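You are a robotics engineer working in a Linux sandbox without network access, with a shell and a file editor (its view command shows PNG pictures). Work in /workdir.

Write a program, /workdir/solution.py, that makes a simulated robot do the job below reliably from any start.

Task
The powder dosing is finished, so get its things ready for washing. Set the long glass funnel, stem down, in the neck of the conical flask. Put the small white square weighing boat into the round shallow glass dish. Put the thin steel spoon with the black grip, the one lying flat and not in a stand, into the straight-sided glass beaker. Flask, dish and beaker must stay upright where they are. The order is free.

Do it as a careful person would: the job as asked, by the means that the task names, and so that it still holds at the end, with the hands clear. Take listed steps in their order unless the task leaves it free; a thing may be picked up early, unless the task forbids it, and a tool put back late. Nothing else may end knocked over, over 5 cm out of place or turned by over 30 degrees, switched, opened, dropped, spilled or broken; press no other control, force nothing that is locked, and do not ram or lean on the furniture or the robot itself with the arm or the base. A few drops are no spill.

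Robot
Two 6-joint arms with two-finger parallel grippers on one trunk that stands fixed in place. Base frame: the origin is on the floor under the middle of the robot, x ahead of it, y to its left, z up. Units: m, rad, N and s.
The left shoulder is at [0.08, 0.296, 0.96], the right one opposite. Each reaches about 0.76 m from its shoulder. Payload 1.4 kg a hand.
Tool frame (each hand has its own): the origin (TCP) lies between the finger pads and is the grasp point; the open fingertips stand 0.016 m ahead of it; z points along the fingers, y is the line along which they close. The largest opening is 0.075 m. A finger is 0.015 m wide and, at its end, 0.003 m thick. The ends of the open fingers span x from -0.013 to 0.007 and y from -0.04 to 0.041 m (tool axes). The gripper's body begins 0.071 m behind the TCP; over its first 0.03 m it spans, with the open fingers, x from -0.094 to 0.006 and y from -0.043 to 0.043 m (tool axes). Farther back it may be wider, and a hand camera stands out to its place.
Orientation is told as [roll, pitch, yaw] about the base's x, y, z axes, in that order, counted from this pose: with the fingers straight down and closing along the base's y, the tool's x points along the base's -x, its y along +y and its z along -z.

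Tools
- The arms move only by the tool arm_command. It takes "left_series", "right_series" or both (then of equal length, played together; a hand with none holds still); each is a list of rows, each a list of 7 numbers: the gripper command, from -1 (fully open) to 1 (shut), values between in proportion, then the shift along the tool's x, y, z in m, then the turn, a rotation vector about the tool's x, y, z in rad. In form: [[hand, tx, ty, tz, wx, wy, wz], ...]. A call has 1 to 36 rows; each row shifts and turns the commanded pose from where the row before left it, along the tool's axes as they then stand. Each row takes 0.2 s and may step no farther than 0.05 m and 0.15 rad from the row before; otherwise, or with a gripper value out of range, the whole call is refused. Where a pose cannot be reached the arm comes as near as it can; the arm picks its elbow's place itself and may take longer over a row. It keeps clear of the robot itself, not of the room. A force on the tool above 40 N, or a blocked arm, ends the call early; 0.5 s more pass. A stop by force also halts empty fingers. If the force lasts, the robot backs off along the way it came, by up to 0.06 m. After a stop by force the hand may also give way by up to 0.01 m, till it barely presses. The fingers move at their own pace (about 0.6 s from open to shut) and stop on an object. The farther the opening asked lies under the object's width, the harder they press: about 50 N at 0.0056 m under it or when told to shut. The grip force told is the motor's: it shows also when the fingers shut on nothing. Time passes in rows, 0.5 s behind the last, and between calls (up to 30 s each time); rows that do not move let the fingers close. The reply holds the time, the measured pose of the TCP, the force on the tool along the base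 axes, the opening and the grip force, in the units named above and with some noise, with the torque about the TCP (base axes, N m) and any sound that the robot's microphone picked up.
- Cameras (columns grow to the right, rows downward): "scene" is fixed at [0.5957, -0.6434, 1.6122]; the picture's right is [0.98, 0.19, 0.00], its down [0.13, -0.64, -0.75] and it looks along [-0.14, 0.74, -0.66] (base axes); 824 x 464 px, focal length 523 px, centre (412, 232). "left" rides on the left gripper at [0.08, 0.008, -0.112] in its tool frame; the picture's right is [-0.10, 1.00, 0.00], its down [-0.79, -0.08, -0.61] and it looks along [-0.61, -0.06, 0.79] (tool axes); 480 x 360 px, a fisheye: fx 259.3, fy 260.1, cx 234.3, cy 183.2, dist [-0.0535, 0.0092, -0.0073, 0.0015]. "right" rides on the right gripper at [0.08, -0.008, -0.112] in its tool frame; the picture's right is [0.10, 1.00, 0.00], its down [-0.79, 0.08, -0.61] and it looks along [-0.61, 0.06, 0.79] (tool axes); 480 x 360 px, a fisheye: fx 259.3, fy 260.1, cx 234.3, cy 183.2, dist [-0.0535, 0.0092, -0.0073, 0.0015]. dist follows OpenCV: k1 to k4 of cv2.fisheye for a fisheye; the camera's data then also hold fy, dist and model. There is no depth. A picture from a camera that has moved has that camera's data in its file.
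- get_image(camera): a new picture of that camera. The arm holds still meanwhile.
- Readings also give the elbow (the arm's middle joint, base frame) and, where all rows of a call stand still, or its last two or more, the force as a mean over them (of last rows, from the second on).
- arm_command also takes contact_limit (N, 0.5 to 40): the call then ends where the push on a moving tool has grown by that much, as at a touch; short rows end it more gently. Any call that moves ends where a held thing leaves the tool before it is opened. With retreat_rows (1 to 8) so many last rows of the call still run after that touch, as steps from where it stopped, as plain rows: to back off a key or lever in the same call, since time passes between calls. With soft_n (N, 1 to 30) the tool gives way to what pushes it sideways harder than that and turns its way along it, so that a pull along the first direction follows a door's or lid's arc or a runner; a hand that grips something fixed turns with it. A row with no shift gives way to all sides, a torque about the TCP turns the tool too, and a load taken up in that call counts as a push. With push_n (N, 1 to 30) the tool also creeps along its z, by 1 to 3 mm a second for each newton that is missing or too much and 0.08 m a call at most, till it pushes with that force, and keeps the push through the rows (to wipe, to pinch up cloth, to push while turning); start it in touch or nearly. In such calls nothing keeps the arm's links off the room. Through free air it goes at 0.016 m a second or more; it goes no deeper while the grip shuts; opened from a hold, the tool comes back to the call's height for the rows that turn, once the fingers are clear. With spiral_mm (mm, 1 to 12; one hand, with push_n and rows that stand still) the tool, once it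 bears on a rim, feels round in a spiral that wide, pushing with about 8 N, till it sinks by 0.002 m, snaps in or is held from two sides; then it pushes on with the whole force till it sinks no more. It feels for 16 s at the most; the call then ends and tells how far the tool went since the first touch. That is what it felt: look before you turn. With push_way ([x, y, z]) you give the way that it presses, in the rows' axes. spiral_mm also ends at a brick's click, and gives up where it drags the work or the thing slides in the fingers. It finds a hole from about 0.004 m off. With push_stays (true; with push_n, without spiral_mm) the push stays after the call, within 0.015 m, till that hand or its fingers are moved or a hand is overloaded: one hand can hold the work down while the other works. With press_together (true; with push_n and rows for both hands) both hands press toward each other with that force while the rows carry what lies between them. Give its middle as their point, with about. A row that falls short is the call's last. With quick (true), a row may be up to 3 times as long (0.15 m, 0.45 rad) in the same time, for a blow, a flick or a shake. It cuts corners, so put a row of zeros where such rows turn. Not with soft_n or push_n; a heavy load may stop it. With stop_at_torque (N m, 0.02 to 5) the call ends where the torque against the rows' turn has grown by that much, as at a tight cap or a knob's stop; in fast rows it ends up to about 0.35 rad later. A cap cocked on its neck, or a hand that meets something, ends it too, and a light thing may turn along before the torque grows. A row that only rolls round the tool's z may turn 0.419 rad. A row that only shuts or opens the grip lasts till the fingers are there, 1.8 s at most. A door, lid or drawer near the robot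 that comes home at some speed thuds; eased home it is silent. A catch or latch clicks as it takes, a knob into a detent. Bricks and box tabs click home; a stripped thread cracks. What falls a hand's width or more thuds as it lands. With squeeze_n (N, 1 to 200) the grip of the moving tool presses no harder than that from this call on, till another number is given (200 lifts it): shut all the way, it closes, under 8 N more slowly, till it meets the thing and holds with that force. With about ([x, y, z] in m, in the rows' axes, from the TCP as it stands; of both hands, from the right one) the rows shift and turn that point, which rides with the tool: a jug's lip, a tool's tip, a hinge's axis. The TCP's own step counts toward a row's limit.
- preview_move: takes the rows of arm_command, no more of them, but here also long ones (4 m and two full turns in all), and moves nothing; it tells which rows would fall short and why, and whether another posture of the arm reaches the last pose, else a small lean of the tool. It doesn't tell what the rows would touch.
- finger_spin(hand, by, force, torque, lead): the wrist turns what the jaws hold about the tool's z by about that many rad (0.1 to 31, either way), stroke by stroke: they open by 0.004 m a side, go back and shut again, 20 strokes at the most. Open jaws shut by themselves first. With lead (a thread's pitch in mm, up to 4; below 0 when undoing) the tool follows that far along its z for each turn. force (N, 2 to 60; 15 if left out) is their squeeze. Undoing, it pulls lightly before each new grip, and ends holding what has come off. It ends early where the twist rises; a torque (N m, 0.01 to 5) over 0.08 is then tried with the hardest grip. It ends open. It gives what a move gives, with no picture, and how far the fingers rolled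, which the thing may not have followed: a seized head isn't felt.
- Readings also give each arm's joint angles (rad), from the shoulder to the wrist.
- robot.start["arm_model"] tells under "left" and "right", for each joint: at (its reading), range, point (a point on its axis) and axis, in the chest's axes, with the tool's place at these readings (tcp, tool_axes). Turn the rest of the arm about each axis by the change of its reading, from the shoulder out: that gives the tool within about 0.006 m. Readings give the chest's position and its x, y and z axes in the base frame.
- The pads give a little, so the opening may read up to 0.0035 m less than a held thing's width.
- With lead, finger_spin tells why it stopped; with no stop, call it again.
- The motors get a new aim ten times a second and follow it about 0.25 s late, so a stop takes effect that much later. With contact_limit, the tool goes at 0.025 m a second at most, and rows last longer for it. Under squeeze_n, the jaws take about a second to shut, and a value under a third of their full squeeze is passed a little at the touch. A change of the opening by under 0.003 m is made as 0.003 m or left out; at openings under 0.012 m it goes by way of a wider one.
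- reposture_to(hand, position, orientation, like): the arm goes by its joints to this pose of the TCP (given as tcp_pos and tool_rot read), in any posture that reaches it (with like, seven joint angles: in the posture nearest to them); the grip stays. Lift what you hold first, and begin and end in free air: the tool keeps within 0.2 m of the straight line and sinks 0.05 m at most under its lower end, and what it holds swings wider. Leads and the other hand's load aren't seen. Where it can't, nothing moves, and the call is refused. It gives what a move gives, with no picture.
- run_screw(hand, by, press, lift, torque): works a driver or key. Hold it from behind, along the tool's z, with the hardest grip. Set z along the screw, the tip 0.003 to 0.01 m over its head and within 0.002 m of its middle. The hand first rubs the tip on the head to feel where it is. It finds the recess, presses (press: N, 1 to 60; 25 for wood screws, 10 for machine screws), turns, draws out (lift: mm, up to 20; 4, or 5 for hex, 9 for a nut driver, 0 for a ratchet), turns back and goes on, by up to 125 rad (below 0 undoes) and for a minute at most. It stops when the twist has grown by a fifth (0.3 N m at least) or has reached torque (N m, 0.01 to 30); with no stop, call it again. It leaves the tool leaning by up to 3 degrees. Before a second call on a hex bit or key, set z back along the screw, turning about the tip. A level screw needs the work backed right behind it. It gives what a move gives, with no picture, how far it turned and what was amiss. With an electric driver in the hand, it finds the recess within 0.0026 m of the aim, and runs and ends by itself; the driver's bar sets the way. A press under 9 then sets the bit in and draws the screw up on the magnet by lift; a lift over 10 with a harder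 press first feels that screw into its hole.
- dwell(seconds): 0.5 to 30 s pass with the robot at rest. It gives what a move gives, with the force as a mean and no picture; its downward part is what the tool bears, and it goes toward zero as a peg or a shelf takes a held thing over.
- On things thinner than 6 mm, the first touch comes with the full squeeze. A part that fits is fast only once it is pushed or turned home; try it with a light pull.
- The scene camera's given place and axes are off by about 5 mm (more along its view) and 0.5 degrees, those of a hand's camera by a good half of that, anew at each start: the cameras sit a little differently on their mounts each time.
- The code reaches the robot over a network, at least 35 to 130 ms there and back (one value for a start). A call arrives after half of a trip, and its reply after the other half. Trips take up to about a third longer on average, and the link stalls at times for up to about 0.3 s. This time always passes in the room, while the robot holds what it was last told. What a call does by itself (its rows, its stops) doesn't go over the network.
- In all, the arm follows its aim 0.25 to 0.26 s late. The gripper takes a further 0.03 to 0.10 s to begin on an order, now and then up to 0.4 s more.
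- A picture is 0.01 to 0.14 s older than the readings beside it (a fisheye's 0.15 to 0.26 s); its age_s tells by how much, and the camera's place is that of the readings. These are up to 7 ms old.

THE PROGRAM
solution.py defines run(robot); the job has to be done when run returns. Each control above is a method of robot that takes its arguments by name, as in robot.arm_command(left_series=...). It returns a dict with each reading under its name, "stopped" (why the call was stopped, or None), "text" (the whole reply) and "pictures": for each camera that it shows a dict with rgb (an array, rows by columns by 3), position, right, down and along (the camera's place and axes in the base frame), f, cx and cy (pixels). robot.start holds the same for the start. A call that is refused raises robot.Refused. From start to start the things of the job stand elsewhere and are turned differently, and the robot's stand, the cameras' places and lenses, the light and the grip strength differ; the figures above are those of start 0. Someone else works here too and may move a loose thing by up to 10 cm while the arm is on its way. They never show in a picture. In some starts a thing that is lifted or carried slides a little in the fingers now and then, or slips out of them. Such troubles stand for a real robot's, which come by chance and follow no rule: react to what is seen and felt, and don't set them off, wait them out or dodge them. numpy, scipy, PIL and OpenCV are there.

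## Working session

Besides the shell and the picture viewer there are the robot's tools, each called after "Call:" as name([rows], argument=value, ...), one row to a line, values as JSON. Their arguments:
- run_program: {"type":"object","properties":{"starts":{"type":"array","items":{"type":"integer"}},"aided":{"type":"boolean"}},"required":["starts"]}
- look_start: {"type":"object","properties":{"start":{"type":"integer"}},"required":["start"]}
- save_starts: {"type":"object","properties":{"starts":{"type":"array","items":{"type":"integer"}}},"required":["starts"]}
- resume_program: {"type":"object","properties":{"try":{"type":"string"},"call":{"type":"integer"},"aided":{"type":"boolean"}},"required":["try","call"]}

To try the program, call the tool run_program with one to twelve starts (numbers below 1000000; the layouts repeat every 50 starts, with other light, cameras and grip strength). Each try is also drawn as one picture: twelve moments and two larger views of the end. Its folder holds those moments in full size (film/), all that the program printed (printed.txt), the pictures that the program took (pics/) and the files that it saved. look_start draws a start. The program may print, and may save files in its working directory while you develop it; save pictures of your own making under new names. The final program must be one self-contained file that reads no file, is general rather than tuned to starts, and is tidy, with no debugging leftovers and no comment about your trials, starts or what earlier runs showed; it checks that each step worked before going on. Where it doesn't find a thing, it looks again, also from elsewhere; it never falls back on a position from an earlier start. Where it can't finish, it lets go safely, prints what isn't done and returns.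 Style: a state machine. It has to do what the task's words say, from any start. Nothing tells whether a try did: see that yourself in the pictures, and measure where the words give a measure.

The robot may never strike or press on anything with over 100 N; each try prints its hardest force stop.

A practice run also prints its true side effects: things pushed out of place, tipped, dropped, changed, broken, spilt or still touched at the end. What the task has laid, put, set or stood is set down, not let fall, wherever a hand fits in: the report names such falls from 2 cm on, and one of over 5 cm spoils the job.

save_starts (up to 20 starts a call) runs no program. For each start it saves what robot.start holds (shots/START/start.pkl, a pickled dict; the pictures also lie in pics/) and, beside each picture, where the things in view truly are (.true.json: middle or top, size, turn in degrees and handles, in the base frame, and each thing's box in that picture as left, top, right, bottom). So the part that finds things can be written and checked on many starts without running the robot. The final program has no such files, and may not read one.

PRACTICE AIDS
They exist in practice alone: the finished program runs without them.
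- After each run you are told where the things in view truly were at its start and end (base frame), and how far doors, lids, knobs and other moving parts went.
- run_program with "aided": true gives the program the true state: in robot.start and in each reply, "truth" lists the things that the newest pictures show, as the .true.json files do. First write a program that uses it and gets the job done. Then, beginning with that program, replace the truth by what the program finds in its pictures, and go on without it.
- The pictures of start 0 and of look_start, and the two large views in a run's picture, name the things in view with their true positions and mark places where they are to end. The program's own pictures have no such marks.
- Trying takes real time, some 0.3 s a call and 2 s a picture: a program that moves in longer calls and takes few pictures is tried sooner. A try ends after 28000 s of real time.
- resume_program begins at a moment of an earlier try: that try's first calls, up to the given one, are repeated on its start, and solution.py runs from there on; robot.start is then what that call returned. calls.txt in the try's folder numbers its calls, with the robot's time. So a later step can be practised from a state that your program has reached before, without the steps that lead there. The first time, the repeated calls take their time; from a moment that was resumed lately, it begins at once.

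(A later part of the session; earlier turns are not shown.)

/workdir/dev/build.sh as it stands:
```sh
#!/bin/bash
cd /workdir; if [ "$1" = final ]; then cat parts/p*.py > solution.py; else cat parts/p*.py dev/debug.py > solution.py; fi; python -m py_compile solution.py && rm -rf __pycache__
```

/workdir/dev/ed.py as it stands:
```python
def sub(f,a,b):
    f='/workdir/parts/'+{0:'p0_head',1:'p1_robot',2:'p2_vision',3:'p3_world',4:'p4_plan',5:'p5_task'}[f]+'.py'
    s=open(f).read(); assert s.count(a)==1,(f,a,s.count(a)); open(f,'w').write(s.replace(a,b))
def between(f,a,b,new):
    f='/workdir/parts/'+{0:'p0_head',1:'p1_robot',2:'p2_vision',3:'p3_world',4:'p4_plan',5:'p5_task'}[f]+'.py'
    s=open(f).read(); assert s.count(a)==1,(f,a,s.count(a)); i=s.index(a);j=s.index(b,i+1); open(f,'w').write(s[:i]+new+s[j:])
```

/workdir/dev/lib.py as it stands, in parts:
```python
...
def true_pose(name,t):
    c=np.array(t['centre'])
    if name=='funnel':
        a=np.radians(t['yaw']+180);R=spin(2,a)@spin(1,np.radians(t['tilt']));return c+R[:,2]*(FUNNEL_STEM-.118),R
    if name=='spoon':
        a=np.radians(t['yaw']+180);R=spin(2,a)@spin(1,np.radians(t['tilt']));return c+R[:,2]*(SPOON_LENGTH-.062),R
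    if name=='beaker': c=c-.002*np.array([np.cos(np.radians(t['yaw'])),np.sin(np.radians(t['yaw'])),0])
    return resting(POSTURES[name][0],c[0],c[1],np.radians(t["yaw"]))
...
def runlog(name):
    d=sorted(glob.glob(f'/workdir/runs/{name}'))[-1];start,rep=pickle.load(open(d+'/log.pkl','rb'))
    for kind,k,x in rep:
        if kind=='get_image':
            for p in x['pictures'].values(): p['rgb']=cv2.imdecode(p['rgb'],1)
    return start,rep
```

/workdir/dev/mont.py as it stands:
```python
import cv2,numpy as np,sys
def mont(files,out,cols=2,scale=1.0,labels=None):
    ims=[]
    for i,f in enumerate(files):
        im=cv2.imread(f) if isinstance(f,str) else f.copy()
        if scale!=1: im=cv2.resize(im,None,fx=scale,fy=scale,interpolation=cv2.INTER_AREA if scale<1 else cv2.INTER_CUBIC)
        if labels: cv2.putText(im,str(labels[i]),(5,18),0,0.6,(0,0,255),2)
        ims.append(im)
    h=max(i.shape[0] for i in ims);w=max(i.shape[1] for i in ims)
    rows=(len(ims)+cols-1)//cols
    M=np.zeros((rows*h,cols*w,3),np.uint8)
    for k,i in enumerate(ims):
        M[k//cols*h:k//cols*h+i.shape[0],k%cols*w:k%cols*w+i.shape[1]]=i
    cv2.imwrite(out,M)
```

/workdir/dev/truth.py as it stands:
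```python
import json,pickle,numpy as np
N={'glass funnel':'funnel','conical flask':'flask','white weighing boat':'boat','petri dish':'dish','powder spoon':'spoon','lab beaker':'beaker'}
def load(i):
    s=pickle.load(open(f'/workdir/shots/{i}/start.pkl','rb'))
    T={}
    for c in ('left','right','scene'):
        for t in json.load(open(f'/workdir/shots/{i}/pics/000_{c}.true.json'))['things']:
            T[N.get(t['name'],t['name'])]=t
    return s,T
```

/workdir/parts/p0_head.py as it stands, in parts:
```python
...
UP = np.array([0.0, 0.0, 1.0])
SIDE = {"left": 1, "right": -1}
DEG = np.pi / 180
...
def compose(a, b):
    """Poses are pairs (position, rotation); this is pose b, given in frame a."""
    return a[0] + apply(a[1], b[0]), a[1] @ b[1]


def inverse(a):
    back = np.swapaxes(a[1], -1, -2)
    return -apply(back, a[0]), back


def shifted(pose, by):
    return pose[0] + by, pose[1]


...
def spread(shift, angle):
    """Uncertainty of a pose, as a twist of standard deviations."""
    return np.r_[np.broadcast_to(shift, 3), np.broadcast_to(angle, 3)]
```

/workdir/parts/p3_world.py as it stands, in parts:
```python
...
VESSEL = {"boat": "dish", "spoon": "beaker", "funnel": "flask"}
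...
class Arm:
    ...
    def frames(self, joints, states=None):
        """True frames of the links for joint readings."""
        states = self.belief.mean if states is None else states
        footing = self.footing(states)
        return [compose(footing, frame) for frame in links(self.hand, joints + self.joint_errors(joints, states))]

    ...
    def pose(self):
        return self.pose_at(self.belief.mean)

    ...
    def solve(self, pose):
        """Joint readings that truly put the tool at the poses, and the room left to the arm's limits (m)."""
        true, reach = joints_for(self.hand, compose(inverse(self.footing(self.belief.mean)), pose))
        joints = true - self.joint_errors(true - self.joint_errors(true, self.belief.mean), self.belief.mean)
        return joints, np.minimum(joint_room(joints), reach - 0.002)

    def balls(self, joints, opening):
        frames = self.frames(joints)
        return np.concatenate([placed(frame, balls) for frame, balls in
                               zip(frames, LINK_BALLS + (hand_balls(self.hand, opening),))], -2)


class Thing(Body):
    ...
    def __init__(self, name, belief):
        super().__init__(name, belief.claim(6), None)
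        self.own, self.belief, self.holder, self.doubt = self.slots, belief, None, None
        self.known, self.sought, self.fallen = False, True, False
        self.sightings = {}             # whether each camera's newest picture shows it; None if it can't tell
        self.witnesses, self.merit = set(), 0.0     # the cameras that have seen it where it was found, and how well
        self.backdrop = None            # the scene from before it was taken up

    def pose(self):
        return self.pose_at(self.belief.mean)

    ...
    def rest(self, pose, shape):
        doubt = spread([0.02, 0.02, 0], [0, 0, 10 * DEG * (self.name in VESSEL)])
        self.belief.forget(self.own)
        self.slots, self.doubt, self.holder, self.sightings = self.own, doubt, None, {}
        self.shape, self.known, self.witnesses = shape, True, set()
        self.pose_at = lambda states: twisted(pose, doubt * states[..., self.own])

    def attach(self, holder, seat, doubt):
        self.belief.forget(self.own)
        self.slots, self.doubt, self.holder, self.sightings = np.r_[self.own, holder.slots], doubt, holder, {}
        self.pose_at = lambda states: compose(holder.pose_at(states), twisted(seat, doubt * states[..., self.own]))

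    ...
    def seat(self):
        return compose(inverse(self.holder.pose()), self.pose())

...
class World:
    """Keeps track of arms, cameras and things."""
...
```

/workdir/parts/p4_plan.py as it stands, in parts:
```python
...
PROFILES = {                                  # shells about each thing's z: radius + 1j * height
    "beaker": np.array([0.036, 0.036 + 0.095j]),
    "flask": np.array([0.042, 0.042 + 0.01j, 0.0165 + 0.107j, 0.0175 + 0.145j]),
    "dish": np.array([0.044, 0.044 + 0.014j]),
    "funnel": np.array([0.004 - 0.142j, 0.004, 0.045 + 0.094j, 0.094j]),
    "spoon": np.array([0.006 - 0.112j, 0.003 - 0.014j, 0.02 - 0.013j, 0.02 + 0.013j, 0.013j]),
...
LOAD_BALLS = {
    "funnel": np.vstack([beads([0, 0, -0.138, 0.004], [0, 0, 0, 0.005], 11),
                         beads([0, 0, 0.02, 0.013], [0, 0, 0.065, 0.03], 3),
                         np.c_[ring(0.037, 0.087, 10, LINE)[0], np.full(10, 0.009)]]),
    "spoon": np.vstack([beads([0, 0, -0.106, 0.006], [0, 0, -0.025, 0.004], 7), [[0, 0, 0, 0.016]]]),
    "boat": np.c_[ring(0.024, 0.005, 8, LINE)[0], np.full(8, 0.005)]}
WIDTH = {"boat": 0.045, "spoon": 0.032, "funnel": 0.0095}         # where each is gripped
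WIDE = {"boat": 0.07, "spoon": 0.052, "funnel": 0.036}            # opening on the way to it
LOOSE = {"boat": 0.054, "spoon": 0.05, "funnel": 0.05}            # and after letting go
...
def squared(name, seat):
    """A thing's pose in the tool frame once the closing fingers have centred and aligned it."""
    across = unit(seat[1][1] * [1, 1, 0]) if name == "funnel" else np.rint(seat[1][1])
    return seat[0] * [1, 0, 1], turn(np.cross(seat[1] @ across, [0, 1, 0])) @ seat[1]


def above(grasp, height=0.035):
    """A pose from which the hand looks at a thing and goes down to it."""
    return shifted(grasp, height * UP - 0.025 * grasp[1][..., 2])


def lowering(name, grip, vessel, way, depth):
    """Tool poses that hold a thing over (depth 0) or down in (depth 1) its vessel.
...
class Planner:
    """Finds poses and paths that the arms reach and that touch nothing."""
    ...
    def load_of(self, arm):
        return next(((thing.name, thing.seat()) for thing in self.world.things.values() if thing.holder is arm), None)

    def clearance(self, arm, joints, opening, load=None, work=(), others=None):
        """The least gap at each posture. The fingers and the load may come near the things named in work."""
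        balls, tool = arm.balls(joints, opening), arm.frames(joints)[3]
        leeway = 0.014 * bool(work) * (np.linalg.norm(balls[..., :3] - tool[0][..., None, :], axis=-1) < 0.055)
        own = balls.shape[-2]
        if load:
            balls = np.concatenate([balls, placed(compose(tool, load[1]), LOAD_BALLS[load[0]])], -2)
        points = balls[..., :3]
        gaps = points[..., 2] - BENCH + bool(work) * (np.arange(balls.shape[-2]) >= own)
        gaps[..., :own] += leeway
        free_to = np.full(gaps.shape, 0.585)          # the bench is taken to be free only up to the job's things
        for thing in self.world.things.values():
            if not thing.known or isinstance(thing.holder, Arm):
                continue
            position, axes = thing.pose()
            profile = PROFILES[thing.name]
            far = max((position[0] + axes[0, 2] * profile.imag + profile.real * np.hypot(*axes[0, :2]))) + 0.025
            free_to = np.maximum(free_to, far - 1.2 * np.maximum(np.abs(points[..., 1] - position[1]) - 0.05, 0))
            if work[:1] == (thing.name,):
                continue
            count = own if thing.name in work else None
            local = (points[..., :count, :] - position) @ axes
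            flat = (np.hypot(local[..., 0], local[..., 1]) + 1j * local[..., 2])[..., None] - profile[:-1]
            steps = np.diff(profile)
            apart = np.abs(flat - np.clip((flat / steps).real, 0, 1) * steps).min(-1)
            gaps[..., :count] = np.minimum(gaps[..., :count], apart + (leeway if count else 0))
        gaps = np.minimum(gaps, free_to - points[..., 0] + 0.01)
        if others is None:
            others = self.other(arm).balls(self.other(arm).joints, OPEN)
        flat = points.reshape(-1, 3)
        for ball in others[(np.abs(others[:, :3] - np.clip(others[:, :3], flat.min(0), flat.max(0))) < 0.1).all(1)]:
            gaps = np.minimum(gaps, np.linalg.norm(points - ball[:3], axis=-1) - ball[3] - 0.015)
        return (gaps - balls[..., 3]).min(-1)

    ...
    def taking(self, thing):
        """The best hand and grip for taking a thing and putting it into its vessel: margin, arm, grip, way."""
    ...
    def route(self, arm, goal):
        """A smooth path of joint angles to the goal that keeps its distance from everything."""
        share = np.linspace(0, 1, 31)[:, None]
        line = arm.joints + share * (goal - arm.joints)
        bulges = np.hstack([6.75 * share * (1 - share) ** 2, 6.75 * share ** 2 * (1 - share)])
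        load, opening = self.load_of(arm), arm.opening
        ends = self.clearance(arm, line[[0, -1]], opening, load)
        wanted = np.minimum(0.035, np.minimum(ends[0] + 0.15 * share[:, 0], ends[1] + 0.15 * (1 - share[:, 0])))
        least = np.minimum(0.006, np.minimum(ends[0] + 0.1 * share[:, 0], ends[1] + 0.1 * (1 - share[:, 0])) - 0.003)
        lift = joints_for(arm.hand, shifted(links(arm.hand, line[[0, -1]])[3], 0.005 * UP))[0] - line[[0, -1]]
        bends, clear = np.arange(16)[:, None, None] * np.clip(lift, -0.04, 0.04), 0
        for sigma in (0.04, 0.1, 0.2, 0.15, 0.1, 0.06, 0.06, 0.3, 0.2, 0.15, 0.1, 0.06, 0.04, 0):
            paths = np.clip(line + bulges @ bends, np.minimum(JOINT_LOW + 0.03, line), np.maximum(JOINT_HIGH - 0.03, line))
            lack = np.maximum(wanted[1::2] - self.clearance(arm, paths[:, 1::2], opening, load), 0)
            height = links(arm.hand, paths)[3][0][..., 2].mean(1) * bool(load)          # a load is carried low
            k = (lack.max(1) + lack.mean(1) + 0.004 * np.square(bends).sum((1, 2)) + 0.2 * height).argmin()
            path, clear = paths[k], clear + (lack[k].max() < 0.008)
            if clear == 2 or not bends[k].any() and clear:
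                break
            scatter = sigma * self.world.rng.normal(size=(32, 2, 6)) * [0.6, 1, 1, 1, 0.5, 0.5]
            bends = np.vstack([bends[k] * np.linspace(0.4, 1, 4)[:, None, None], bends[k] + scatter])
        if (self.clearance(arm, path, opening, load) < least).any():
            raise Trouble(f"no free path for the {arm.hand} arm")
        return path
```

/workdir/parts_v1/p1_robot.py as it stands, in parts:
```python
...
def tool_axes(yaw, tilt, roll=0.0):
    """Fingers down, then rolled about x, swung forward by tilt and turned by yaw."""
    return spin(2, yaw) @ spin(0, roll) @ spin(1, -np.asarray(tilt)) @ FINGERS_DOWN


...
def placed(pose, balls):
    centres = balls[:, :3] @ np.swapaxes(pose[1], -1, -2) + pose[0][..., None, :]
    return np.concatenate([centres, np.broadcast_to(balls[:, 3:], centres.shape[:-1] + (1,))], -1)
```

```bash
cd /workdir/dev; cat > e4.py <<'EOF'
from ed import *
between(4,"        for thing in self.world.things.values():\n            if not thing.known or isinstance","            count = own if",'''        for thing in self.world.things.values():
            if not thing.known:
                continue
            profile, (position, axes) = PROFILES[thing.name], thing.bed if thing.holder else thing.pose()
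            far = max((position[0] + axes[0, 2] * profile.imag + profile.real * np.hypot(*axes[0, :2]))) + 0.025
            free_to = np.maximum(free_to, far - 1.2 * np.maximum(np.abs(points[..., 1] - position[1]) - 0.05, 0))
            if work[:1] == (thing.name,) or isinstance(thing.holder, Arm):
                continue
            position, axes = thing.pose()
''')
sub(3,'''    def attach(self, holder, seat, doubt):
''','''    def attach(self, holder, seat, doubt):
        if self.holder is None:
            self.bed = self.pose()
''')
sub(3,'''        self.backdrop = None            # the scene from before it was taken up
''','''        self.bed = self.backdrop = None             # its pose and the scene before it was taken up
''')
EOF
python e4.py; cat > t30.py <<'EOF'
import lib,sys,resource
from lib import *
class R: pass
for i in range(0,40,1):
    R.start,T=load(i);W=World(R);P=Planner(W);print(i,end=' ')
    for n,t in W.things.items(): t.rest(true_pose(n,T[n]),n)
    for a in W.arms.values(): a.joints=a.solve((np.array([0.3, 0.3 * SIDE[a.hand], 1.12]), tool_axes(0.0, 35 * DEG)))[0]
    for n in VESSEL:
        t=W.things[n];m,arm,g,way=P.taking(t);gp=compose(t.pose(),g);q0=arm.joints
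        arm.joints=arm.solve(gp)[0];arm.opening=WIDTH[n];t.attach(arm,squared(n,inverse(g)),spread(.001,.01));arm.joints=arm.solve(above(gp,.02))[0]
        v=W.things[VESSEL[n]];goal=shifted(lowering(n,inverse(t.seat()),v.pose()[0],way,0),.01*UP);t0=time.time()
        try:
            path=P.route(arm,arm.solve(goal)[0]);z=arm.frames(path)[3][0][:,2];c=P.clearance(arm,path,WIDTH[n],P.load_of(arm))
            print(f'|{n[:2]} m{m*1000:.0f} z{(z.max()-z[-1])*1000:.0f} g{c[0]*1000:.0f},{c[5:-5].min()*1000:.0f},{c[-1]*1000:.0f}',end=' ')
        except Trouble: print('|',n,'NO ROUTE',end=' ')
        t.attach(v,compose(inverse(v.pose()),compose(lowering(n,inverse(t.seat()),v.pose()[0],way*[1,1.2,0],1),t.seat())),spread(.001,.01));arm.joints=q0
    print()
EOF
python t30.py
```

```text
0 |bo m20 z3 g41,36,33 |sp m15 z0 g39,35,17 |fu m14 z41 g41,56,27 
1 |bo m20 z3 g40,35,38 |sp m19 z3 g32,39,43 |fu m14 z17 g41,32,27 
2 |bo m20 z0 g41,27,35 |sp m20 z9 g35,35,20 |fu m15 z56 g42,51,27 
3 |bo m20 z2 g39,34,38 |sp m16 z5 g38,31,20 |fu m15 z17 g42,33,27 
4 |bo m20 z39 g41,41,30 |sp m15 z15 g39,35,28 |fu m14 z0 g41,35,26 
5 |bo m20 z72 g40,49,34 |sp m9 z2 g41,43,19 |fu m14 z46 g39,40,27 
6 |bo m20 z41 g40,34,35 |sp m20 z0 g41,40,21 |fu m15 z12 g42,46,27 
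7 |bo m20 z5 g41,37,30 |sp m19 z0 g41,41,20 |fu m14 z21 g41,34,27 
8 |bo m18 z19 g34,40,38 |sp m15 z0 g41,50,19 |fu m15 z25 g42,38,27 
9 |bo m20 z4 g38,36,38 |sp m7 z4 g25,33,42 |fu m15 z32 g20,60,27 
10 |bo m20 z25 g38,34,38 |sp m18 z4 g41,36,24 |fu m14 z17 g41,31,27 
11 |bo m20 z3 g41,35,38 |sp m19 z40 g41,40,19 |fu m14 z24 g41,39,25 
12 |bo m20 z19 g31,40,38 |sp m16 z24 g21,37,21 |fu m14 z49 g41,48,27 
13 |bo m13 z14 g37,43,38 |sp m14 z1 g41,35,20 |fu m14 z145 g39,66,27 
14 |bo m20 z9 g41,39,35 |sp m19 z0 g41,54,20 |fu m13 z22 g41,37,27 
15 |bo m20 z5 g41,37,38 |sp m17 z0 g40,46,18 |fu m14 z38 g41,40,27 
16 |bo m20 z0 g39,31,38 |sp m13 z1 g37,43,20 |fu m15 z27 g42,31,27 
17 |bo m20 z4 g38,37,38 |sp m1 z4 g14,51,13 |fu m14 z41 g39,54,27 
18 |bo m20 z8 g41,38,31 |sp m19 z0 g41,51,21 |fu m14 z49 g42,31,27 
19 |bo m20 z1 g39,29,38 |sp m16 z0 g24,32,19 |fu m15 z48 g42,36,27 
20 |bo m20 z17 g40,43,38 |sp m8 z0 g39,35,14 |fu m14 z42 g41,40,27 
21 |bo m20 z112 g41,44,32 |sp m9 z1 g40,48,19 |fu m14 z90 g31,35,27 
22 |bo m20 z1 g39,34,38 |sp m14 z0 g38,46,19 |fu m14 z48 g41,38,27 
23 |bo m20 z3 g40,36,38 |sp m18 z7 g31,37,18 |fu m15 z37 g42,47,27 
24 |bo m20 z6 g40,37,38 |sp m11 z0 g40,53,13 |fu m13 z16 g38,37,26 
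25 |bo m20 z66 g40,44,38 |sp m7 z4 g27,30,23 |fu m14 z70 g41,56,27 
26 |bo m20 z3 g39,36,38 |sp m15 z38 g39,34,15 |fu m14 z61 g41,53,27 
27 |bo m20 z94 g39,50,38 |sp m14 z1 g34,37,43 |fu m14 z17 g39,44,26 
28 |bo m20 z113 g41,36,25 |sp m9 z11 g41,49,20 |fu m14 z17 g39,39,25 
29 |bo m18 z5 g38,36,38 |sp m10 z0 g20,34,19 |fu m15 z37 g42,33,27 
30 |bo m20 z89 g40,33,36 |sp m13 z0 g23,30,20 |fu m15 z20 g42,39,27 
31 |bo m20 z65 g41,36,30 |sp m15 z13 g39,41,17 |fu m14 z107 g41,63,27 
32 |bo m19 z6 g38,37,38 |sp m8 z0 g30,58,20 |fu m14 z12 g42,33,27 
33 |bo m11 z2 g15,28,38 |sp m20 z42 g42,44,25 |fu m14 z38 g41,38,27 
34 |bo m20 z1 g41,34,38 |sp m8 z0 g18,45,20 |fu m15 z64 g42,47,27 
35 |bo m20 z5 g41,37,29 |sp m12 z42 g29,38,19 |fu m15 z41 g42,27,27 
36 |bo m20 z4 g38,36,38 |sp m9 z47 g26,43,20 |fu m14 z5 g39,27,27 
37 |bo m20 z49 g38,40,38 |sp m12 z4 g41,32,22 |fu m14 z27 g41,35,27 
38 |bo m20 z6 g41,37,38 |sp m19 z16 g42,33,24 |fu m15 z44 g42,40,27 
39 |bo m20 z40 g41,42,29 |sp m20 z9 g41,31,20 |fu m15 z36 g42,44,27 
```

```bash
cd /workdir/dev; cat > e5.py <<'EOF'
from ed import *
sub(4,"        wanted = np.minimum(0.035, np.minimum(ends[0]","        plenty = 0.024 if load and load[0] == \"boat\" else 0.035\n        wanted = np.minimum(plenty, np.minimum(ends[0]")
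EOF
python e5.py; sed -i 's/range(0,40,1)/eval(sys.argv[1])/' t30.py; python t30.py '(4,5,6,21,25,27,28,30,31,37,39)' | cut -c1-30; python - <<'EOF'
from truth import load
for i in (5,21,27,28,30):
    T=load(i)[1];print(i,[(n,T[n]['centre'][:2]) for n in ('boat','dish','funnel')])
EOF
```

```text
4 |bo m20 z1 g41,23,30 |sp m15
5 |bo m20 z12 g40,22,34 |sp m9
6 |bo m20 z77 g40,22,35 |sp m2
21 |bo m20 z0 g41,18,32 |sp m9
25 |bo m20 z0 g40,25,38 |sp m7
27 |bo m20 z55 g39,22,38 |sp m
28 |bo m20 z98 g41,34,25 |sp m
30 |bo m20 z81 g40,30,36 |sp m
31 |bo m20 z88 g41,28,30 |sp m
37 |bo m20 z2 g38,26,38 |sp m1
39 |bo m20 z0 g41,24,29 |sp m2
5 [('boat', [0.443, 0.298]), ('dish', [0.589, 0.157]), ('funnel', [0.545, 0.0])]
21 [('boat', [0.498, 0.102]), ('dish', [0.552, 0.262]), ('funnel', [0.545, 0.0])]
27 [('boat', [0.522, 0.362]), ('dish', [0.591, 0.169]), ('funnel', [0.495, 0.05])]
28 [('boat', [0.497, 0.276]), ('dish', [0.563, 0.154]), ('funnel', [0.545, 0.0])]
30 [('boat', [0.474, 0.37]), ('dish', [0.608, 0.185]), ('funnel', [0.495, 0.05])]
```

```bash
cd /workdir/dev; cat > t31.py <<'EOF'
from lib import *
class R: pass
for i in (28,30,6):
    R.start,T=load(i);W=World(R);P=Planner(W);n='boat'
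    for m,t in W.things.items(): t.rest(true_pose(m,T[m]),m)
    for a in W.arms.values(): a.joints=a.solve((np.array([0.3, 0.3 * SIDE[a.hand], 1.12]), tool_axes(0.0, 35 * DEG)))[0]
    t=W.things[n];m,arm,g,way=P.taking(t);gp=compose(t.pose(),g)
    arm.joints=arm.solve(gp)[0];arm.opening=WIDTH[n];t.attach(arm,squared(n,inverse(g)),spread(.001,.01));arm.joints=arm.solve(above(gp,.02))[0]
    v=W.things[VESSEL[n]];goal=arm.solve(shifted(lowering(n,inverse(t.seat()),v.pose()[0],way,0),.01*UP))[0]
    line=np.linspace(arm.joints,goal,9);print(arm.joints,goal);print(arm.frames(line)[3][0].T.round(3),P.clearance(arm,line,.045,P.load_of(arm)).round(3))
EOF
python t31.py
```

```text
[0.0688 0.3446 1.4465 0.9545 0.4304 0.8253] [-0.2825  0.6274  1.0134  0.9084  0.      0.    ]
[[0.485 0.496 0.506 0.516 0.526 0.535 0.544 0.552 0.559]
 [0.289 0.277 0.263 0.248 0.232 0.214 0.196 0.176 0.155]
 [0.972 0.972 0.973 0.974 0.974 0.975 0.976 0.977 0.978]] [0.041 0.033 0.021 0.011 0.005 0.013 0.024 0.029 0.025]
[ 0.0724  0.1205  1.7784  0.6494 -0.2876 -0.4193] [-0.2069  0.7299  0.8675  0.8804 -0.     -0.    ]
[[0.457 0.481 0.504 0.525 0.545 0.562 0.578 0.591 0.602]
 [0.359 0.342 0.323 0.304 0.282 0.26  0.236 0.211 0.186]
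 [0.97  0.976 0.98  0.983 0.984 0.984 0.983 0.981 0.978]] [0.04  0.046 0.049 0.039 0.015 0.006 0.019 0.036 0.036]
[ 0.0624  0.2589  1.6172  0.61   -0.0556 -0.0767] [-0.2418  0.553   1.1622  0.7645 -0.      0.    ]
[[0.507 0.518 0.528 0.537 0.545 0.552 0.557 0.562 0.565]
 [0.334 0.316 0.298 0.279 0.259 0.239 0.218 0.197 0.175]
 [0.97  0.972 0.974 0.975 0.977 0.977 0.978 0.978 0.978]] [ 0.04   0.032  0.028  0.017  0.007 -0.002  0.012  0.034  0.035]
```

```bash
cd /workdir/dev; cat > e6.py <<'EOF'
from ed import *
sub(4,"def clearance(self, arm, joints, opening, load=None, work=(), others=None):","def clearance(self, arm, joints, opening, load=None, work=(), others=None, beyond=0.01):")
sub(4,"gaps = np.minimum(gaps, free_to - points[..., 0] + 0.01)","gaps = np.minimum(gaps, free_to + beyond - points[..., 0])")
between(4,"        ends = self.clearance(arm, line[[0, -1]], opening, load)","        lift = joints_for","""        plenty = 0.024 if load and load[0] == "boat" else 0.035
        ends = self.clearance(arm, line[[0, -1]], opening, load)
        wanted, least = (np.minimum(ends + slope * np.hstack([share, 1 - share]), most).min(1)
                         for slope, most in ((0.15, plenty), (0.1, 0.009)))
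""")
sub(4,"self.clearance(arm, paths[:, 1::2], opening, load), 0)","self.clearance(arm, paths[:, 1::2], opening, load, beyond=plenty - 0.004), 0)")
sub(4,"opening, load) < least).any():","opening, load) < least - 0.004).any():")
EOF
python e6.py; python t30.py '(4,5,6,13,21,25,27,28,30,31,37,39)'; ./build.sh
```

```text
4 |bo m20 z1 g41,23,30 |sp m15 z9 g39,39,28 |fu m14 z72 g41,18,26 
5 |bo m20 z12 g40,22,34 |sp m9 z31 g41,13,19 |fu m14 z9 g39,15,27 
6 |bo m20 z61 g40,16,35 |sp m20 z18 g41,17,21 |fu m15 z18 g42,25,27 
13 |bo m13 z14 g37,43,38 |sp m14 z0 g41,26,20 |fu m14 z44 g39,43,27 
21 |bo m20 z0 g41,18,32 |sp m9 z30 g40,24,19 |fu m14 z17 g31,10,27 
25 |bo m20 z0 g40,25,38 |sp m7 z11 g27,40,23 |fu m14 z65 g41,21,27 
27 |bo m20 z44 g39,21,38 |sp m14 z3 g34,36,43 |fu m14 z34 g39,27,26 
28 |bo m20 z6 g41,14,25 |sp m9 z0 g41,15,20 |fu m14 z17 g39,39,25 
30 |bo m20 z1 g40,25,36 |sp m13 z13 g23,16,20 |fu m15 z27 g42,14,27 
31 |bo m20 z0 g41,24,30 |sp m15 z7 g39,36,17 |fu m14 z80 g41,10,27 
37 |bo m20 z2 g38,26,38 |sp m12 z16 g41,31,22 |fu m14 z38 g41,45,27 
39 |bo m20 z5 g41,7,29 |sp m20 z2 g41,27,20 |fu m15 z37 g42,17,27 
```

```bash
cd /workdir/dev; cat > e7.py <<'EOF'
from ed import *
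sub(4,'plenty = 0.024 if load and load[0] == "boat" else 0.035','plenty, beyond = (0.024, 0.024) if load and load[0] == "boat" else (0.035, 0.01)')
sub(4,"load, beyond=plenty - 0.004), 0)","load, beyond=beyond), 0)")
sub(4,"opening, load) < least - 0.004).any():","opening, load, beyond=beyond) < least - 0.003).any():")
EOF
python e7.py; ./build.sh; python - <<'EOF'
from lib import *
seen={}
for run in ('008_start0','008_start2','008_start5','007_start9','007_start13'):
    start,rep=runlog(run)
    for k,a,x in rep:
        for t in x.get('truth',[]):
            if t['name'] not in TN: seen.setdefault(t['name'],(run,t['centre'],t.get('size'),t.get('yaw')))
for k,v in seen.items(): print(k,v)
for i in range(40):
    T=load(i)[1]
    for k in T:
        if k not in seen and k not in TN.values(): seen[k]=0;print(i,k,T[k]['centre'],T[k].get('size'))
EOF
```

```text
balance power key ('008_start0', [0.727, 0.345, 0.959], None, None)
balance front door ('008_start0', [0.692, 0.52, 1.099], None, None)
balance tare key ('008_start0', [0.767, 0.345, 0.959], None, None)
balance calibrate key ('008_start0', [0.807, 0.345, 0.959], None, None)
analytical balance ('008_start0', [0.787, 0.492, 1.072], [0.388, 0.21, 0.324], -90.0)
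glass vial ('008_start0', [0.787, 0.528, 1.034], [0.025, 0.025, 0.057], -90.0)
weighing pan ('008_start0', [0.787, 0.529, 0.998], None, None)
balance print key ('008_start0', [0.847, 0.345, 0.959], None, None)
black funnel holder ('008_start0', [0.787, 0.528, 1.227], [0.072, 0.071, 0.091], -90.0)
analytical balance cord ('008_start0', [0.628, 0.752, 0.919], None, None)
acrylic cabinet door ('008_start0', [0.758, -0.282, 1.163], None, None)
lower acrylic tray ('008_start0', [0.934, -0.296, 1.039], None, None)
middle acrylic tray ('008_start0', [0.934, -0.296, 1.161], None, None)
top acrylic tray ('008_start0', [0.934, -0.296, 1.279], None, None)
clear acrylic cabinet ('008_start0', [0.942, -0.296, 1.16], [0.372, 0.36, 0.5], -94.0)
black dust blower ('008_start0', [0.815, -0.528, 0.98], [0.068, 0.068, 0.14], -90.0)
balance far door ('008_start2', [0.834, 0.467, 1.089], None, None)
black vial rack ('008_start2', [0.991, 0.143, 0.923], [0.116, 0.213, 0.027], -91.0)
analytical balance plug ('007_start13', [0.645, 0.72, 0.922], [0.036, 0.04, 0.043], -90.0)
```

```bash
cd /workdir/dev; cat > t32.py <<'EOF'
from lib import *
class R: pass
def boxgap(b,lo,hi): return (np.linalg.norm(b[...,:3]-np.clip(b[...,:3],lo,hi),axis=-1)-b[...,3]).min()
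res=[]
for i in range(40):
    R.start,T=load(i);W=World(R);P=Planner(W);fx,fy=T['funnel']['centre'][:2];k=T.get('balance power key')
    if k and np.abs(np.array(k['centre'][:2])-[fx+.182,fy+.245]).max()>.004: print('key off',i,k['centre'],fx,fy)
    boxes=[([fx+.137,fy+.198,.9],[fx+.35,fy+.6,.975]),([fx+.13,fy+.3,.9],[fx+.35,fy+.6,1.24]),([fx+.2,fy-.58,.9],[1.2,fy-.205,1.41])]
    for n,t in W.things.items(): t.rest(true_pose(n,T[n]),n)
    for a in W.arms.values(): a.joints=a.solve((np.array([0.3, 0.3 * SIDE[a.hand], 1.12]), tool_axes(0.0, 35 * DEG)))[0]
    for n in VESSEL:
        t=W.things[n];m,arm,g,way=P.taking(t);gp=compose(t.pose(),g);q0=arm.joints
        p0=P.route(arm,arm.solve(above(gp))[0])
        arm.joints=arm.solve(gp)[0];arm.opening=WIDTH[n];t.attach(arm,squared(n,inverse(g)),spread(.001,.01));p0=np.vstack([p0,arm.joints]);arm.joints=arm.solve(above(gp,.02))[0]
        v=W.things[VESSEL[n]];L=lambda d:lowering(n,inverse(t.seat()),v.pose()[0],way,d)
        path=np.vstack([P.route(arm,arm.solve(shifted(L(0),.01*UP))[0]),arm.solve(L(1))[0]])
        b=np.concatenate([arm.balls(path,LOOSE[n]).reshape(-1,4),arm.balls(p0,WIDE[n]).reshape(-1,4),placed(compose(arm.frames(path)[3],t.seat()),LOAD_BALLS[n]).reshape(-1,4)])
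        res.append((min(boxgap(b,*bx) for bx in boxes),i,n))
        t.attach(v,compose(inverse(v.pose()),compose(lowering(n,inverse(t.seat()),v.pose()[0],way*[1,1.2,0],1),t.seat())),spread(.001,.01));arm.joints=q0
print([(round(a*1000),b,c) for a,b,c in sorted(res)[:12]])
EOF
python t32.py
```

```text
[(-2, 18, 'spoon'), (5, 19, 'boat'), (7, 14, 'funnel'), (7, 39, 'spoon'), (8, 21, 'spoon'), (8, 31, 'spoon'), (10, 23, 'spoon'), (11, 13, 'boat'), (14, 35, 'spoon'), (14, 7, 'spoon'), (14, 8, 'spoon'), (15, 34, 'spoon')]
```

Call:
run_program(starts=[0,5,9,25,13,17], aided=true)

```text
start 0: the program ran to its end; ended at 195 s after 119 calls; force stops 0; side effects: none; picture: runs/009_start0/film.png
truly, at the start (base frame, m): glass funnel middle [0.545, 0.1, 0.934], turned 180.0 degrees; conical flask middle [0.707, -0.013, 0.982], turned 78.0 degrees; white weighing boat middle [0.462, 0.361, 0.915], turned 11.0 degrees; petri dish middle [0.53, 0.272, 0.917], turned -176.0 degrees; powder spoon middle [0.51, -0.1, 0.924], turned -179.0 degrees; lab beaker middle [0.586, -0.249, 0.957], turned 84.0 degrees; balance power key middle [0.727, 0.345, 0.959], slid to -0.0 (shut 0.0, open 0.002)
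truly, at the end (base frame, m): glass funnel middle [0.706, -0.015, 1.029], turned 154.0 degrees; conical flask middle [0.706, -0.014, 0.982], turned 79.0 degrees; white weighing boat middle [0.53, 0.27, 0.919], turned -4.0 degrees; petri dish middle [0.53, 0.272, 0.917], turned -176.0 degrees; powder spoon middle [0.584, -0.247, 0.972], turned -176.0 degrees; lab beaker middle [0.586, -0.249, 0.957], turned 84.0 degrees; balance front door middle [0.692, 0.52, 1.099], slid to 0.0 (shut 0.0, open 0.16); balance power key middle [0.727, 0.345, 0.959], slid to -0.0 (shut 0.0, open 0.002)
truly, parts that move: balance power key slides from 0 (shut) to 2 (open) mm: -0 at the start, -0 to -0 on the way, -0 at the end; balance front door slides from 0 (shut) to 160 (open) mm: 0 at the start, 0 to 0 on the way, 0 at the end; balance tare key slides from 0 (shut) to 2 (open) mm: -0 at the start, -0 to -0 on the way, -0 at the end; balance calibrate key slides from 0 (shut) to 2 (open) mm: -0 at the start, -0 to -0 on the way, -0 at the end; weighing pan slides from 0 (shut) to 3 (open) mm: 0 at the start, 0 to 0 on the way, 0 at the end; balance print key slides from 0 (shut) to 2 (open) mm: -0 at the start, -0 to -0 on the way, -0 at the end; balance far door slides from 0 (shut) to 160 (open) mm: 0 at the start, 0 to 0 on the way, 0 at the end; acrylic cabinet door turns from 0 (shut) to 100 (open) degrees: 0 at the start, 0 to 0 on the way, 0 at the end
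The boat is in the dish.
The spoon is in the beaker.
The funnel is in the flask.

start 5: the program ran to its end; ended at 210 s after 126 calls; force stops 0; side effects: none; picture: runs/009_start5/film.png
truly, at the start (base frame, m): glass funnel middle [0.545, 0.0, 0.934], turned 180.0 degrees; conical flask middle [0.734, -0.078, 0.982], turned 175.0 degrees; white weighing boat middle [0.443, 0.298, 0.915], turned 75.0 degrees; petri dish middle [0.589, 0.157, 0.917], turned -68.0 degrees; powder spoon middle [0.51, -0.2, 0.924], turned -179.0 degrees; lab beaker middle [0.621, -0.314, 0.957], turned -29.0 degrees; balance power key middle [0.727, 0.245, 0.959], slid to -0.0 (shut 0.0, open 0.002)
truly, at the end (base frame, m): glass funnel middle [0.734, -0.079, 1.029], turned 154.0 degrees; conical flask middle [0.734, -0.079, 0.982], turned 176.0 degrees; white weighing boat middle [0.588, 0.156, 0.919], turned 71.0 degrees; petri dish middle [0.589, 0.157, 0.917], turned -68.0 degrees; powder spoon middle [0.624, -0.318, 0.974], turned 132.0 degrees; lab beaker middle [0.621, -0.314, 0.957], turned -29.0 degrees; balance front door middle [0.692, 0.42, 1.099], slid to 0.0 (shut 0.0, open 0.16)
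truly, parts that move: balance power key slides from 0 (shut) to 2 (open) mm: -0 at the start, -0 to -0 on the way, -0 at the end; balance front door slides from 0 (shut) to 160 (open) mm: 0 at the start, 0 to 0 on the way, 0 at the end; weighing pan slides from 0 (shut) to 3 (open) mm: 0 at the start, 0 to 0 on the way, 0 at the end; balance far door slides from 0 (shut) to 160 (open) mm: 0 at the start, 0 to 0 on the way, 0 at the end; balance tare key slides from 0 (shut) to 2 (open) mm: -0 at the start, -0 to -0 on the way, -0 at the end; balance calibrate key slides from 0 (shut) to 2 (open) mm: -0 at the start, -0 to -0 on the way, -0 at the end; acrylic cabinet door turns from 0 (shut) to 100 (open) degrees: 0 at the start, 0 to 0 on the way, 0 at the end; lower acrylic tray slides from 0 (shut) to 170 (open) mm: 0 at the start, 0 to 0 on the way, 0 at the end
The boat is in the dish.
The spoon is in the beaker.
The funnel is in the flask.

start 9: the program ran to its end; ended at 302 s after 163 calls; force stops 0; side effects: none; picture: runs/009_start9/film.png
truly, at the start (base frame, m): glass funnel middle [0.495, -0.05, 0.934], turned 180.0 degrees; conical flask middle [0.519, -0.162, 0.982], turned -112.0 degrees; white weighing boat middle [0.531, 0.244, 0.915], turned 82.0 degrees; petri dish middle [0.456, 0.059, 0.917], turned -176.0 degrees; powder spoon middle [0.46, -0.25, 0.924], turned -179.0 degrees; lab beaker middle [0.497, -0.342, 0.957], turned 35.0 degrees; balance front door middle [0.642, 0.37, 1.099], slid to 0.0 (shut 0.0, open 0.16); balance power key middle [0.677, 0.195, 0.959], slid to -0.0 (shut 0.0, open 0.002); analytical balance cord middle [0.578, 0.602, 0.919]; balance tare key middle [0.717, 0.195, 0.959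], slid to -0.0 (shut 0.0, open 0.002); analytical balance middle [0.737, 0.342, 1.072], turned -90.0 degrees; glass vial middle [0.737, 0.378, 1.034], turned -90.0 degrees; weighing pan middle [0.737, 0.379, 0.998], slid to 0.0 (shut 0.0, open 0.003)
truly, at the end (base frame, m): glass funnel middle [0.52, -0.158, 1.029], turned 175.0 degrees; conical flask middle [0.521, -0.159, 0.982], turned -110.0 degrees; white weighing boat middle [0.456, 0.059, 0.919], turned 60.0 degrees; petri dish middle [0.456, 0.059, 0.917], turned -176.0 degrees; powder spoon middle [0.451, -0.202, 0.926], turned 76.0 degrees; lab beaker middle [0.497, -0.342, 0.957], turned 35.0 degrees; balance front door middle [0.642, 0.37, 1.099], slid to 0.0 (shut 0.0, open 0.16); balance power key middle [0.677, 0.195, 0.959], slid to -0.0 (shut 0.0, open 0.002); acrylic cabinet door middle [0.708, -0.432, 1.163], turned to 0.0 degrees (shut 0.0, open 100.0)
truly, parts that move: balance front door slides from 0 (shut) to 160 (open) mm: 0 at the start, 0 to 0 on the way, 0 at the end; balance power key slides from 0 (shut) to 2 (open) mm: -0 at the start, -0 to -0 on the way, -0 at the end; balance tare key slides from 0 (shut) to 2 (open) mm: -0 at the start, -0 to -0 on the way, -0 at the end; weighing pan slides from 0 (shut) to 3 (open) mm: 0 at the start, 0 to 0 on the way, 0 at the end; acrylic cabinet door turns from 0 (shut) to 100 (open) degrees: 0 at the start, 0 to 0 on the way, 0 at the end; balance calibrate key slides from 0 (shut) to 2 (open) mm: -0 at the start, -0 to -0 on the way, -0 at the end; balance print key slides from 0 (shut) to 2 (open) mm: -0 at the start, -0 to -0 on the way, -0 at the end; balance far door slides from 0 (shut) to 160 (open) mm: 0 at the start, 0 to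 0 on the way, 0 at the end
Could not bring the thing over its vessel: the right arm stopped: stopped in row 7 (right hand): the held thing left the tool; the commanded pose is now the measured one
Could not take hold of the thing: the spoon is not between the fingers
Could not take hold of the thing: the fingers did not close on the spoon as planned
The boat is in the dish.
NOT DONE: the spoon has not been seen in the beaker.
The funnel is in the flask.

start 25: the program ran to its end; ended at 261 s after 148 calls; force stops 0; side effects: none; picture: runs/009_start25/film.png
truly, at the start (base frame, m): glass funnel middle [0.545, 0.1, 0.934], turned 180.0 degrees; conical flask middle [0.695, -0.013, 0.982], turned 89.0 degrees; white weighing boat middle [0.569, 0.343, 0.915], turned -175.0 degrees; petri dish middle [0.49, 0.232, 0.917], turned -100.0 degrees; powder spoon middle [0.51, -0.1, 0.924], turned -179.0 degrees; lab beaker middle [0.522, -0.197, 0.957], turned 101.0 degrees; balance power key middle [0.727, 0.345, 0.959], slid to -0.0 (shut 0.0, open 0.002)
truly, at the end (base frame, m): glass funnel middle [0.696, -0.011, 1.029], turned 147.0 degrees; conical flask middle [0.695, -0.012, 0.982], turned 88.0 degrees; white weighing boat middle [0.49, 0.23, 0.919], turned 171.0 degrees; petri dish middle [0.49, 0.232, 0.917], turned -100.0 degrees; powder spoon middle [0.52, -0.189, 0.972], turned -159.0 degrees; lab beaker middle [0.522, -0.197, 0.957], turned 100.0 degrees; balance front door middle [0.692, 0.52, 1.099], slid to 0.0 (shut 0.0, open 0.16)
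truly, parts that move: balance power key slides from 0 (shut) to 2 (open) mm: -0 at the start, -0 to -0 on the way, -0 at the end; balance front door slides from 0 (shut) to 160 (open) mm: 0 at the start, 0 to 0 on the way, 0 at the end; weighing pan slides from 0 (shut) to 3 (open) mm: 0 at the start, 0 to 0 on the way, 0 at the end; balance far door slides from 0 (shut) to 160 (open) mm: 0 at the start, 0 to 0 on the way, 0 at the end; balance tare key slides from 0 (shut) to 2 (open) mm: -0 at the start, -0 to -0 on the way, -0 at the end; acrylic cabinet door turns from 0 (shut) to 100 (open) degrees: 0 at the start, 0 to 0 on the way, 0 at the end; lower acrylic tray slides from 0 (shut) to 170 (open) mm: 0 at the start, 0 to 0 on the way, 0 at the end; middle acrylic tray slides from 0 (shut) to 170 (open) mm: 0 at the start, 0 to 0 on the way, 0 at the end
Could not lift the thing: the right arm stopped: stopped in row 6 (right hand): the held thing left the tool; the commanded pose is now the measured one
The boat is in the dish.
The spoon is in the beaker.
The funnel is in the flask.

start 13: the program ran to its end; ended at 223 s after 140 calls; force stops 0; side effects: none; picture: runs/009_start13/film.png
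truly, at the start (base frame, m): glass funnel middle [0.545, 0.0, 0.934], turned 180.0 degrees; conical flask middle [0.682, -0.214, 0.982], turned -166.0 degrees; white weighing boat middle [0.437, 0.317, 0.915], turned -138.0 degrees; petri dish middle [0.699, 0.136, 0.917], turned -88.0 degrees; powder spoon middle [0.51, -0.2, 0.924], turned -179.0 degrees; lab beaker middle [0.591, -0.336, 0.957], turned 161.0 degrees; balance power key middle [0.727, 0.245, 0.959], slid to -0.0 (shut 0.0, open 0.002)
truly, at the end (base frame, m): glass funnel middle [0.682, -0.212, 1.029], turned 128.0 degrees; conical flask middle [0.682, -0.214, 0.982], turned -166.0 degrees; white weighing boat middle [0.704, 0.135, 0.919], turned 162.0 degrees; petri dish middle [0.699, 0.136, 0.917], turned -88.0 degrees; powder spoon middle [0.587, -0.334, 0.972], turned -176.0 degrees; lab beaker middle [0.591, -0.336, 0.957], turned 161.0 degrees; balance front door middle [0.692, 0.42, 1.099], slid to 0.0 (shut 0.0, open 0.16)
truly, parts that move: balance power key slides from 0 (shut) to 2 (open) mm: -0 at the start, -0 to -0 on the way, -0 at the end; balance front door slides from 0 (shut) to 160 (open) mm: 0 at the start, 0 to 0 on the way, 0 at the end; balance tare key slides from 0 (shut) to 2 (open) mm: -0 at the start, -0 to -0 on the way, -0 at the end; weighing pan slides from 0 (shut) to 3 (open) mm: 0 at the start, 0 to 0 on the way, 0 at the end; balance calibrate key slides from 0 (shut) to 2 (open) mm: -0 at the start, -0 to -0 on the way, -0 at the end; balance print key slides from 0 (shut) to 2 (open) mm: -0 at the start, -0 to -0 on the way, -0 at the end; acrylic cabinet door turns from 0 (shut) to 100 (open) degrees: 0 at the start, 0 to 0 on the way, 0 at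 the end; lower acrylic tray slides from 0 (shut) to 170 (open) mm: 0 at the start, 0 to 0 on the way, 0 at the end
The boat is in the dish.
The spoon is in the beaker.
The funnel is in the flask.

start 17: the program ran to its end; ended at 243 s after 149 calls; force stops 0; side effects: none; picture: runs/009_start17/film.png
truly, at the start (base frame, m): glass funnel middle [0.545, 0.0, 0.934], turned 180.0 degrees; conical flask middle [0.605, -0.117, 0.982], turned 107.0 degrees; white weighing boat middle [0.603, 0.264, 0.915], turned 63.0 degrees; petri dish middle [0.469, 0.116, 0.917], turned -176.0 degrees; powder spoon middle [0.51, -0.2, 0.924], turned -179.0 degrees; lab beaker middle [0.549, -0.329, 0.957], turned 34.0 degrees; balance power key middle [0.727, 0.245, 0.959], slid to -0.0 (shut 0.0, open 0.002)
truly, at the end (base frame, m): glass funnel middle [0.613, -0.118, 1.032], turned 173.0 degrees; conical flask middle [0.604, -0.118, 0.982], turned 108.0 degrees; white weighing boat middle [0.47, 0.117, 0.919], turned 67.0 degrees; petri dish middle [0.469, 0.116, 0.917], turned -176.0 degrees; powder spoon middle [0.546, -0.325, 0.971], turned -171.0 degrees; lab beaker middle [0.549, -0.329, 0.957], turned 34.0 degrees; balance front door middle [0.692, 0.42, 1.099], slid to 0.0 (shut 0.0, open 0.16)
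truly, parts that move: balance power key slides from 0 (shut) to 2 (open) mm: -0 at the start, -0 to -0 on the way, -0 at the end; balance front door slides from 0 (shut) to 160 (open) mm: 0 at the start, 0 to 0 on the way, 0 at the end; weighing pan slides from 0 (shut) to 3 (open) mm: 0 at the start, 0 to 0 on the way, 0 at the end; balance far door slides from 0 (shut) to 160 (open) mm: 0 at the start, 0 to 0 on the way, 0 at the end; balance tare key slides from 0 (shut) to 2 (open) mm: -0 at the start, -0 to -0 on the way, -0 at the end; acrylic cabinet door turns from 0 (shut) to 100 (open) degrees: 0 at the start, 0 to 0 on the way, 0 at the end; lower acrylic tray slides from 0 (shut) to 170 (open) mm: 0 at the start, 0 to 0 on the way, 0 at the end; middle acrylic tray slides from 0 (shut) to 170 (open) mm: 0 at the start, 0 to 0 on the way, 0 at the end
Could not take hold of the thing: the boat is not between the fingers
The boat is in the dish.
The spoon is in the beaker.
The funnel is in the flask.
```

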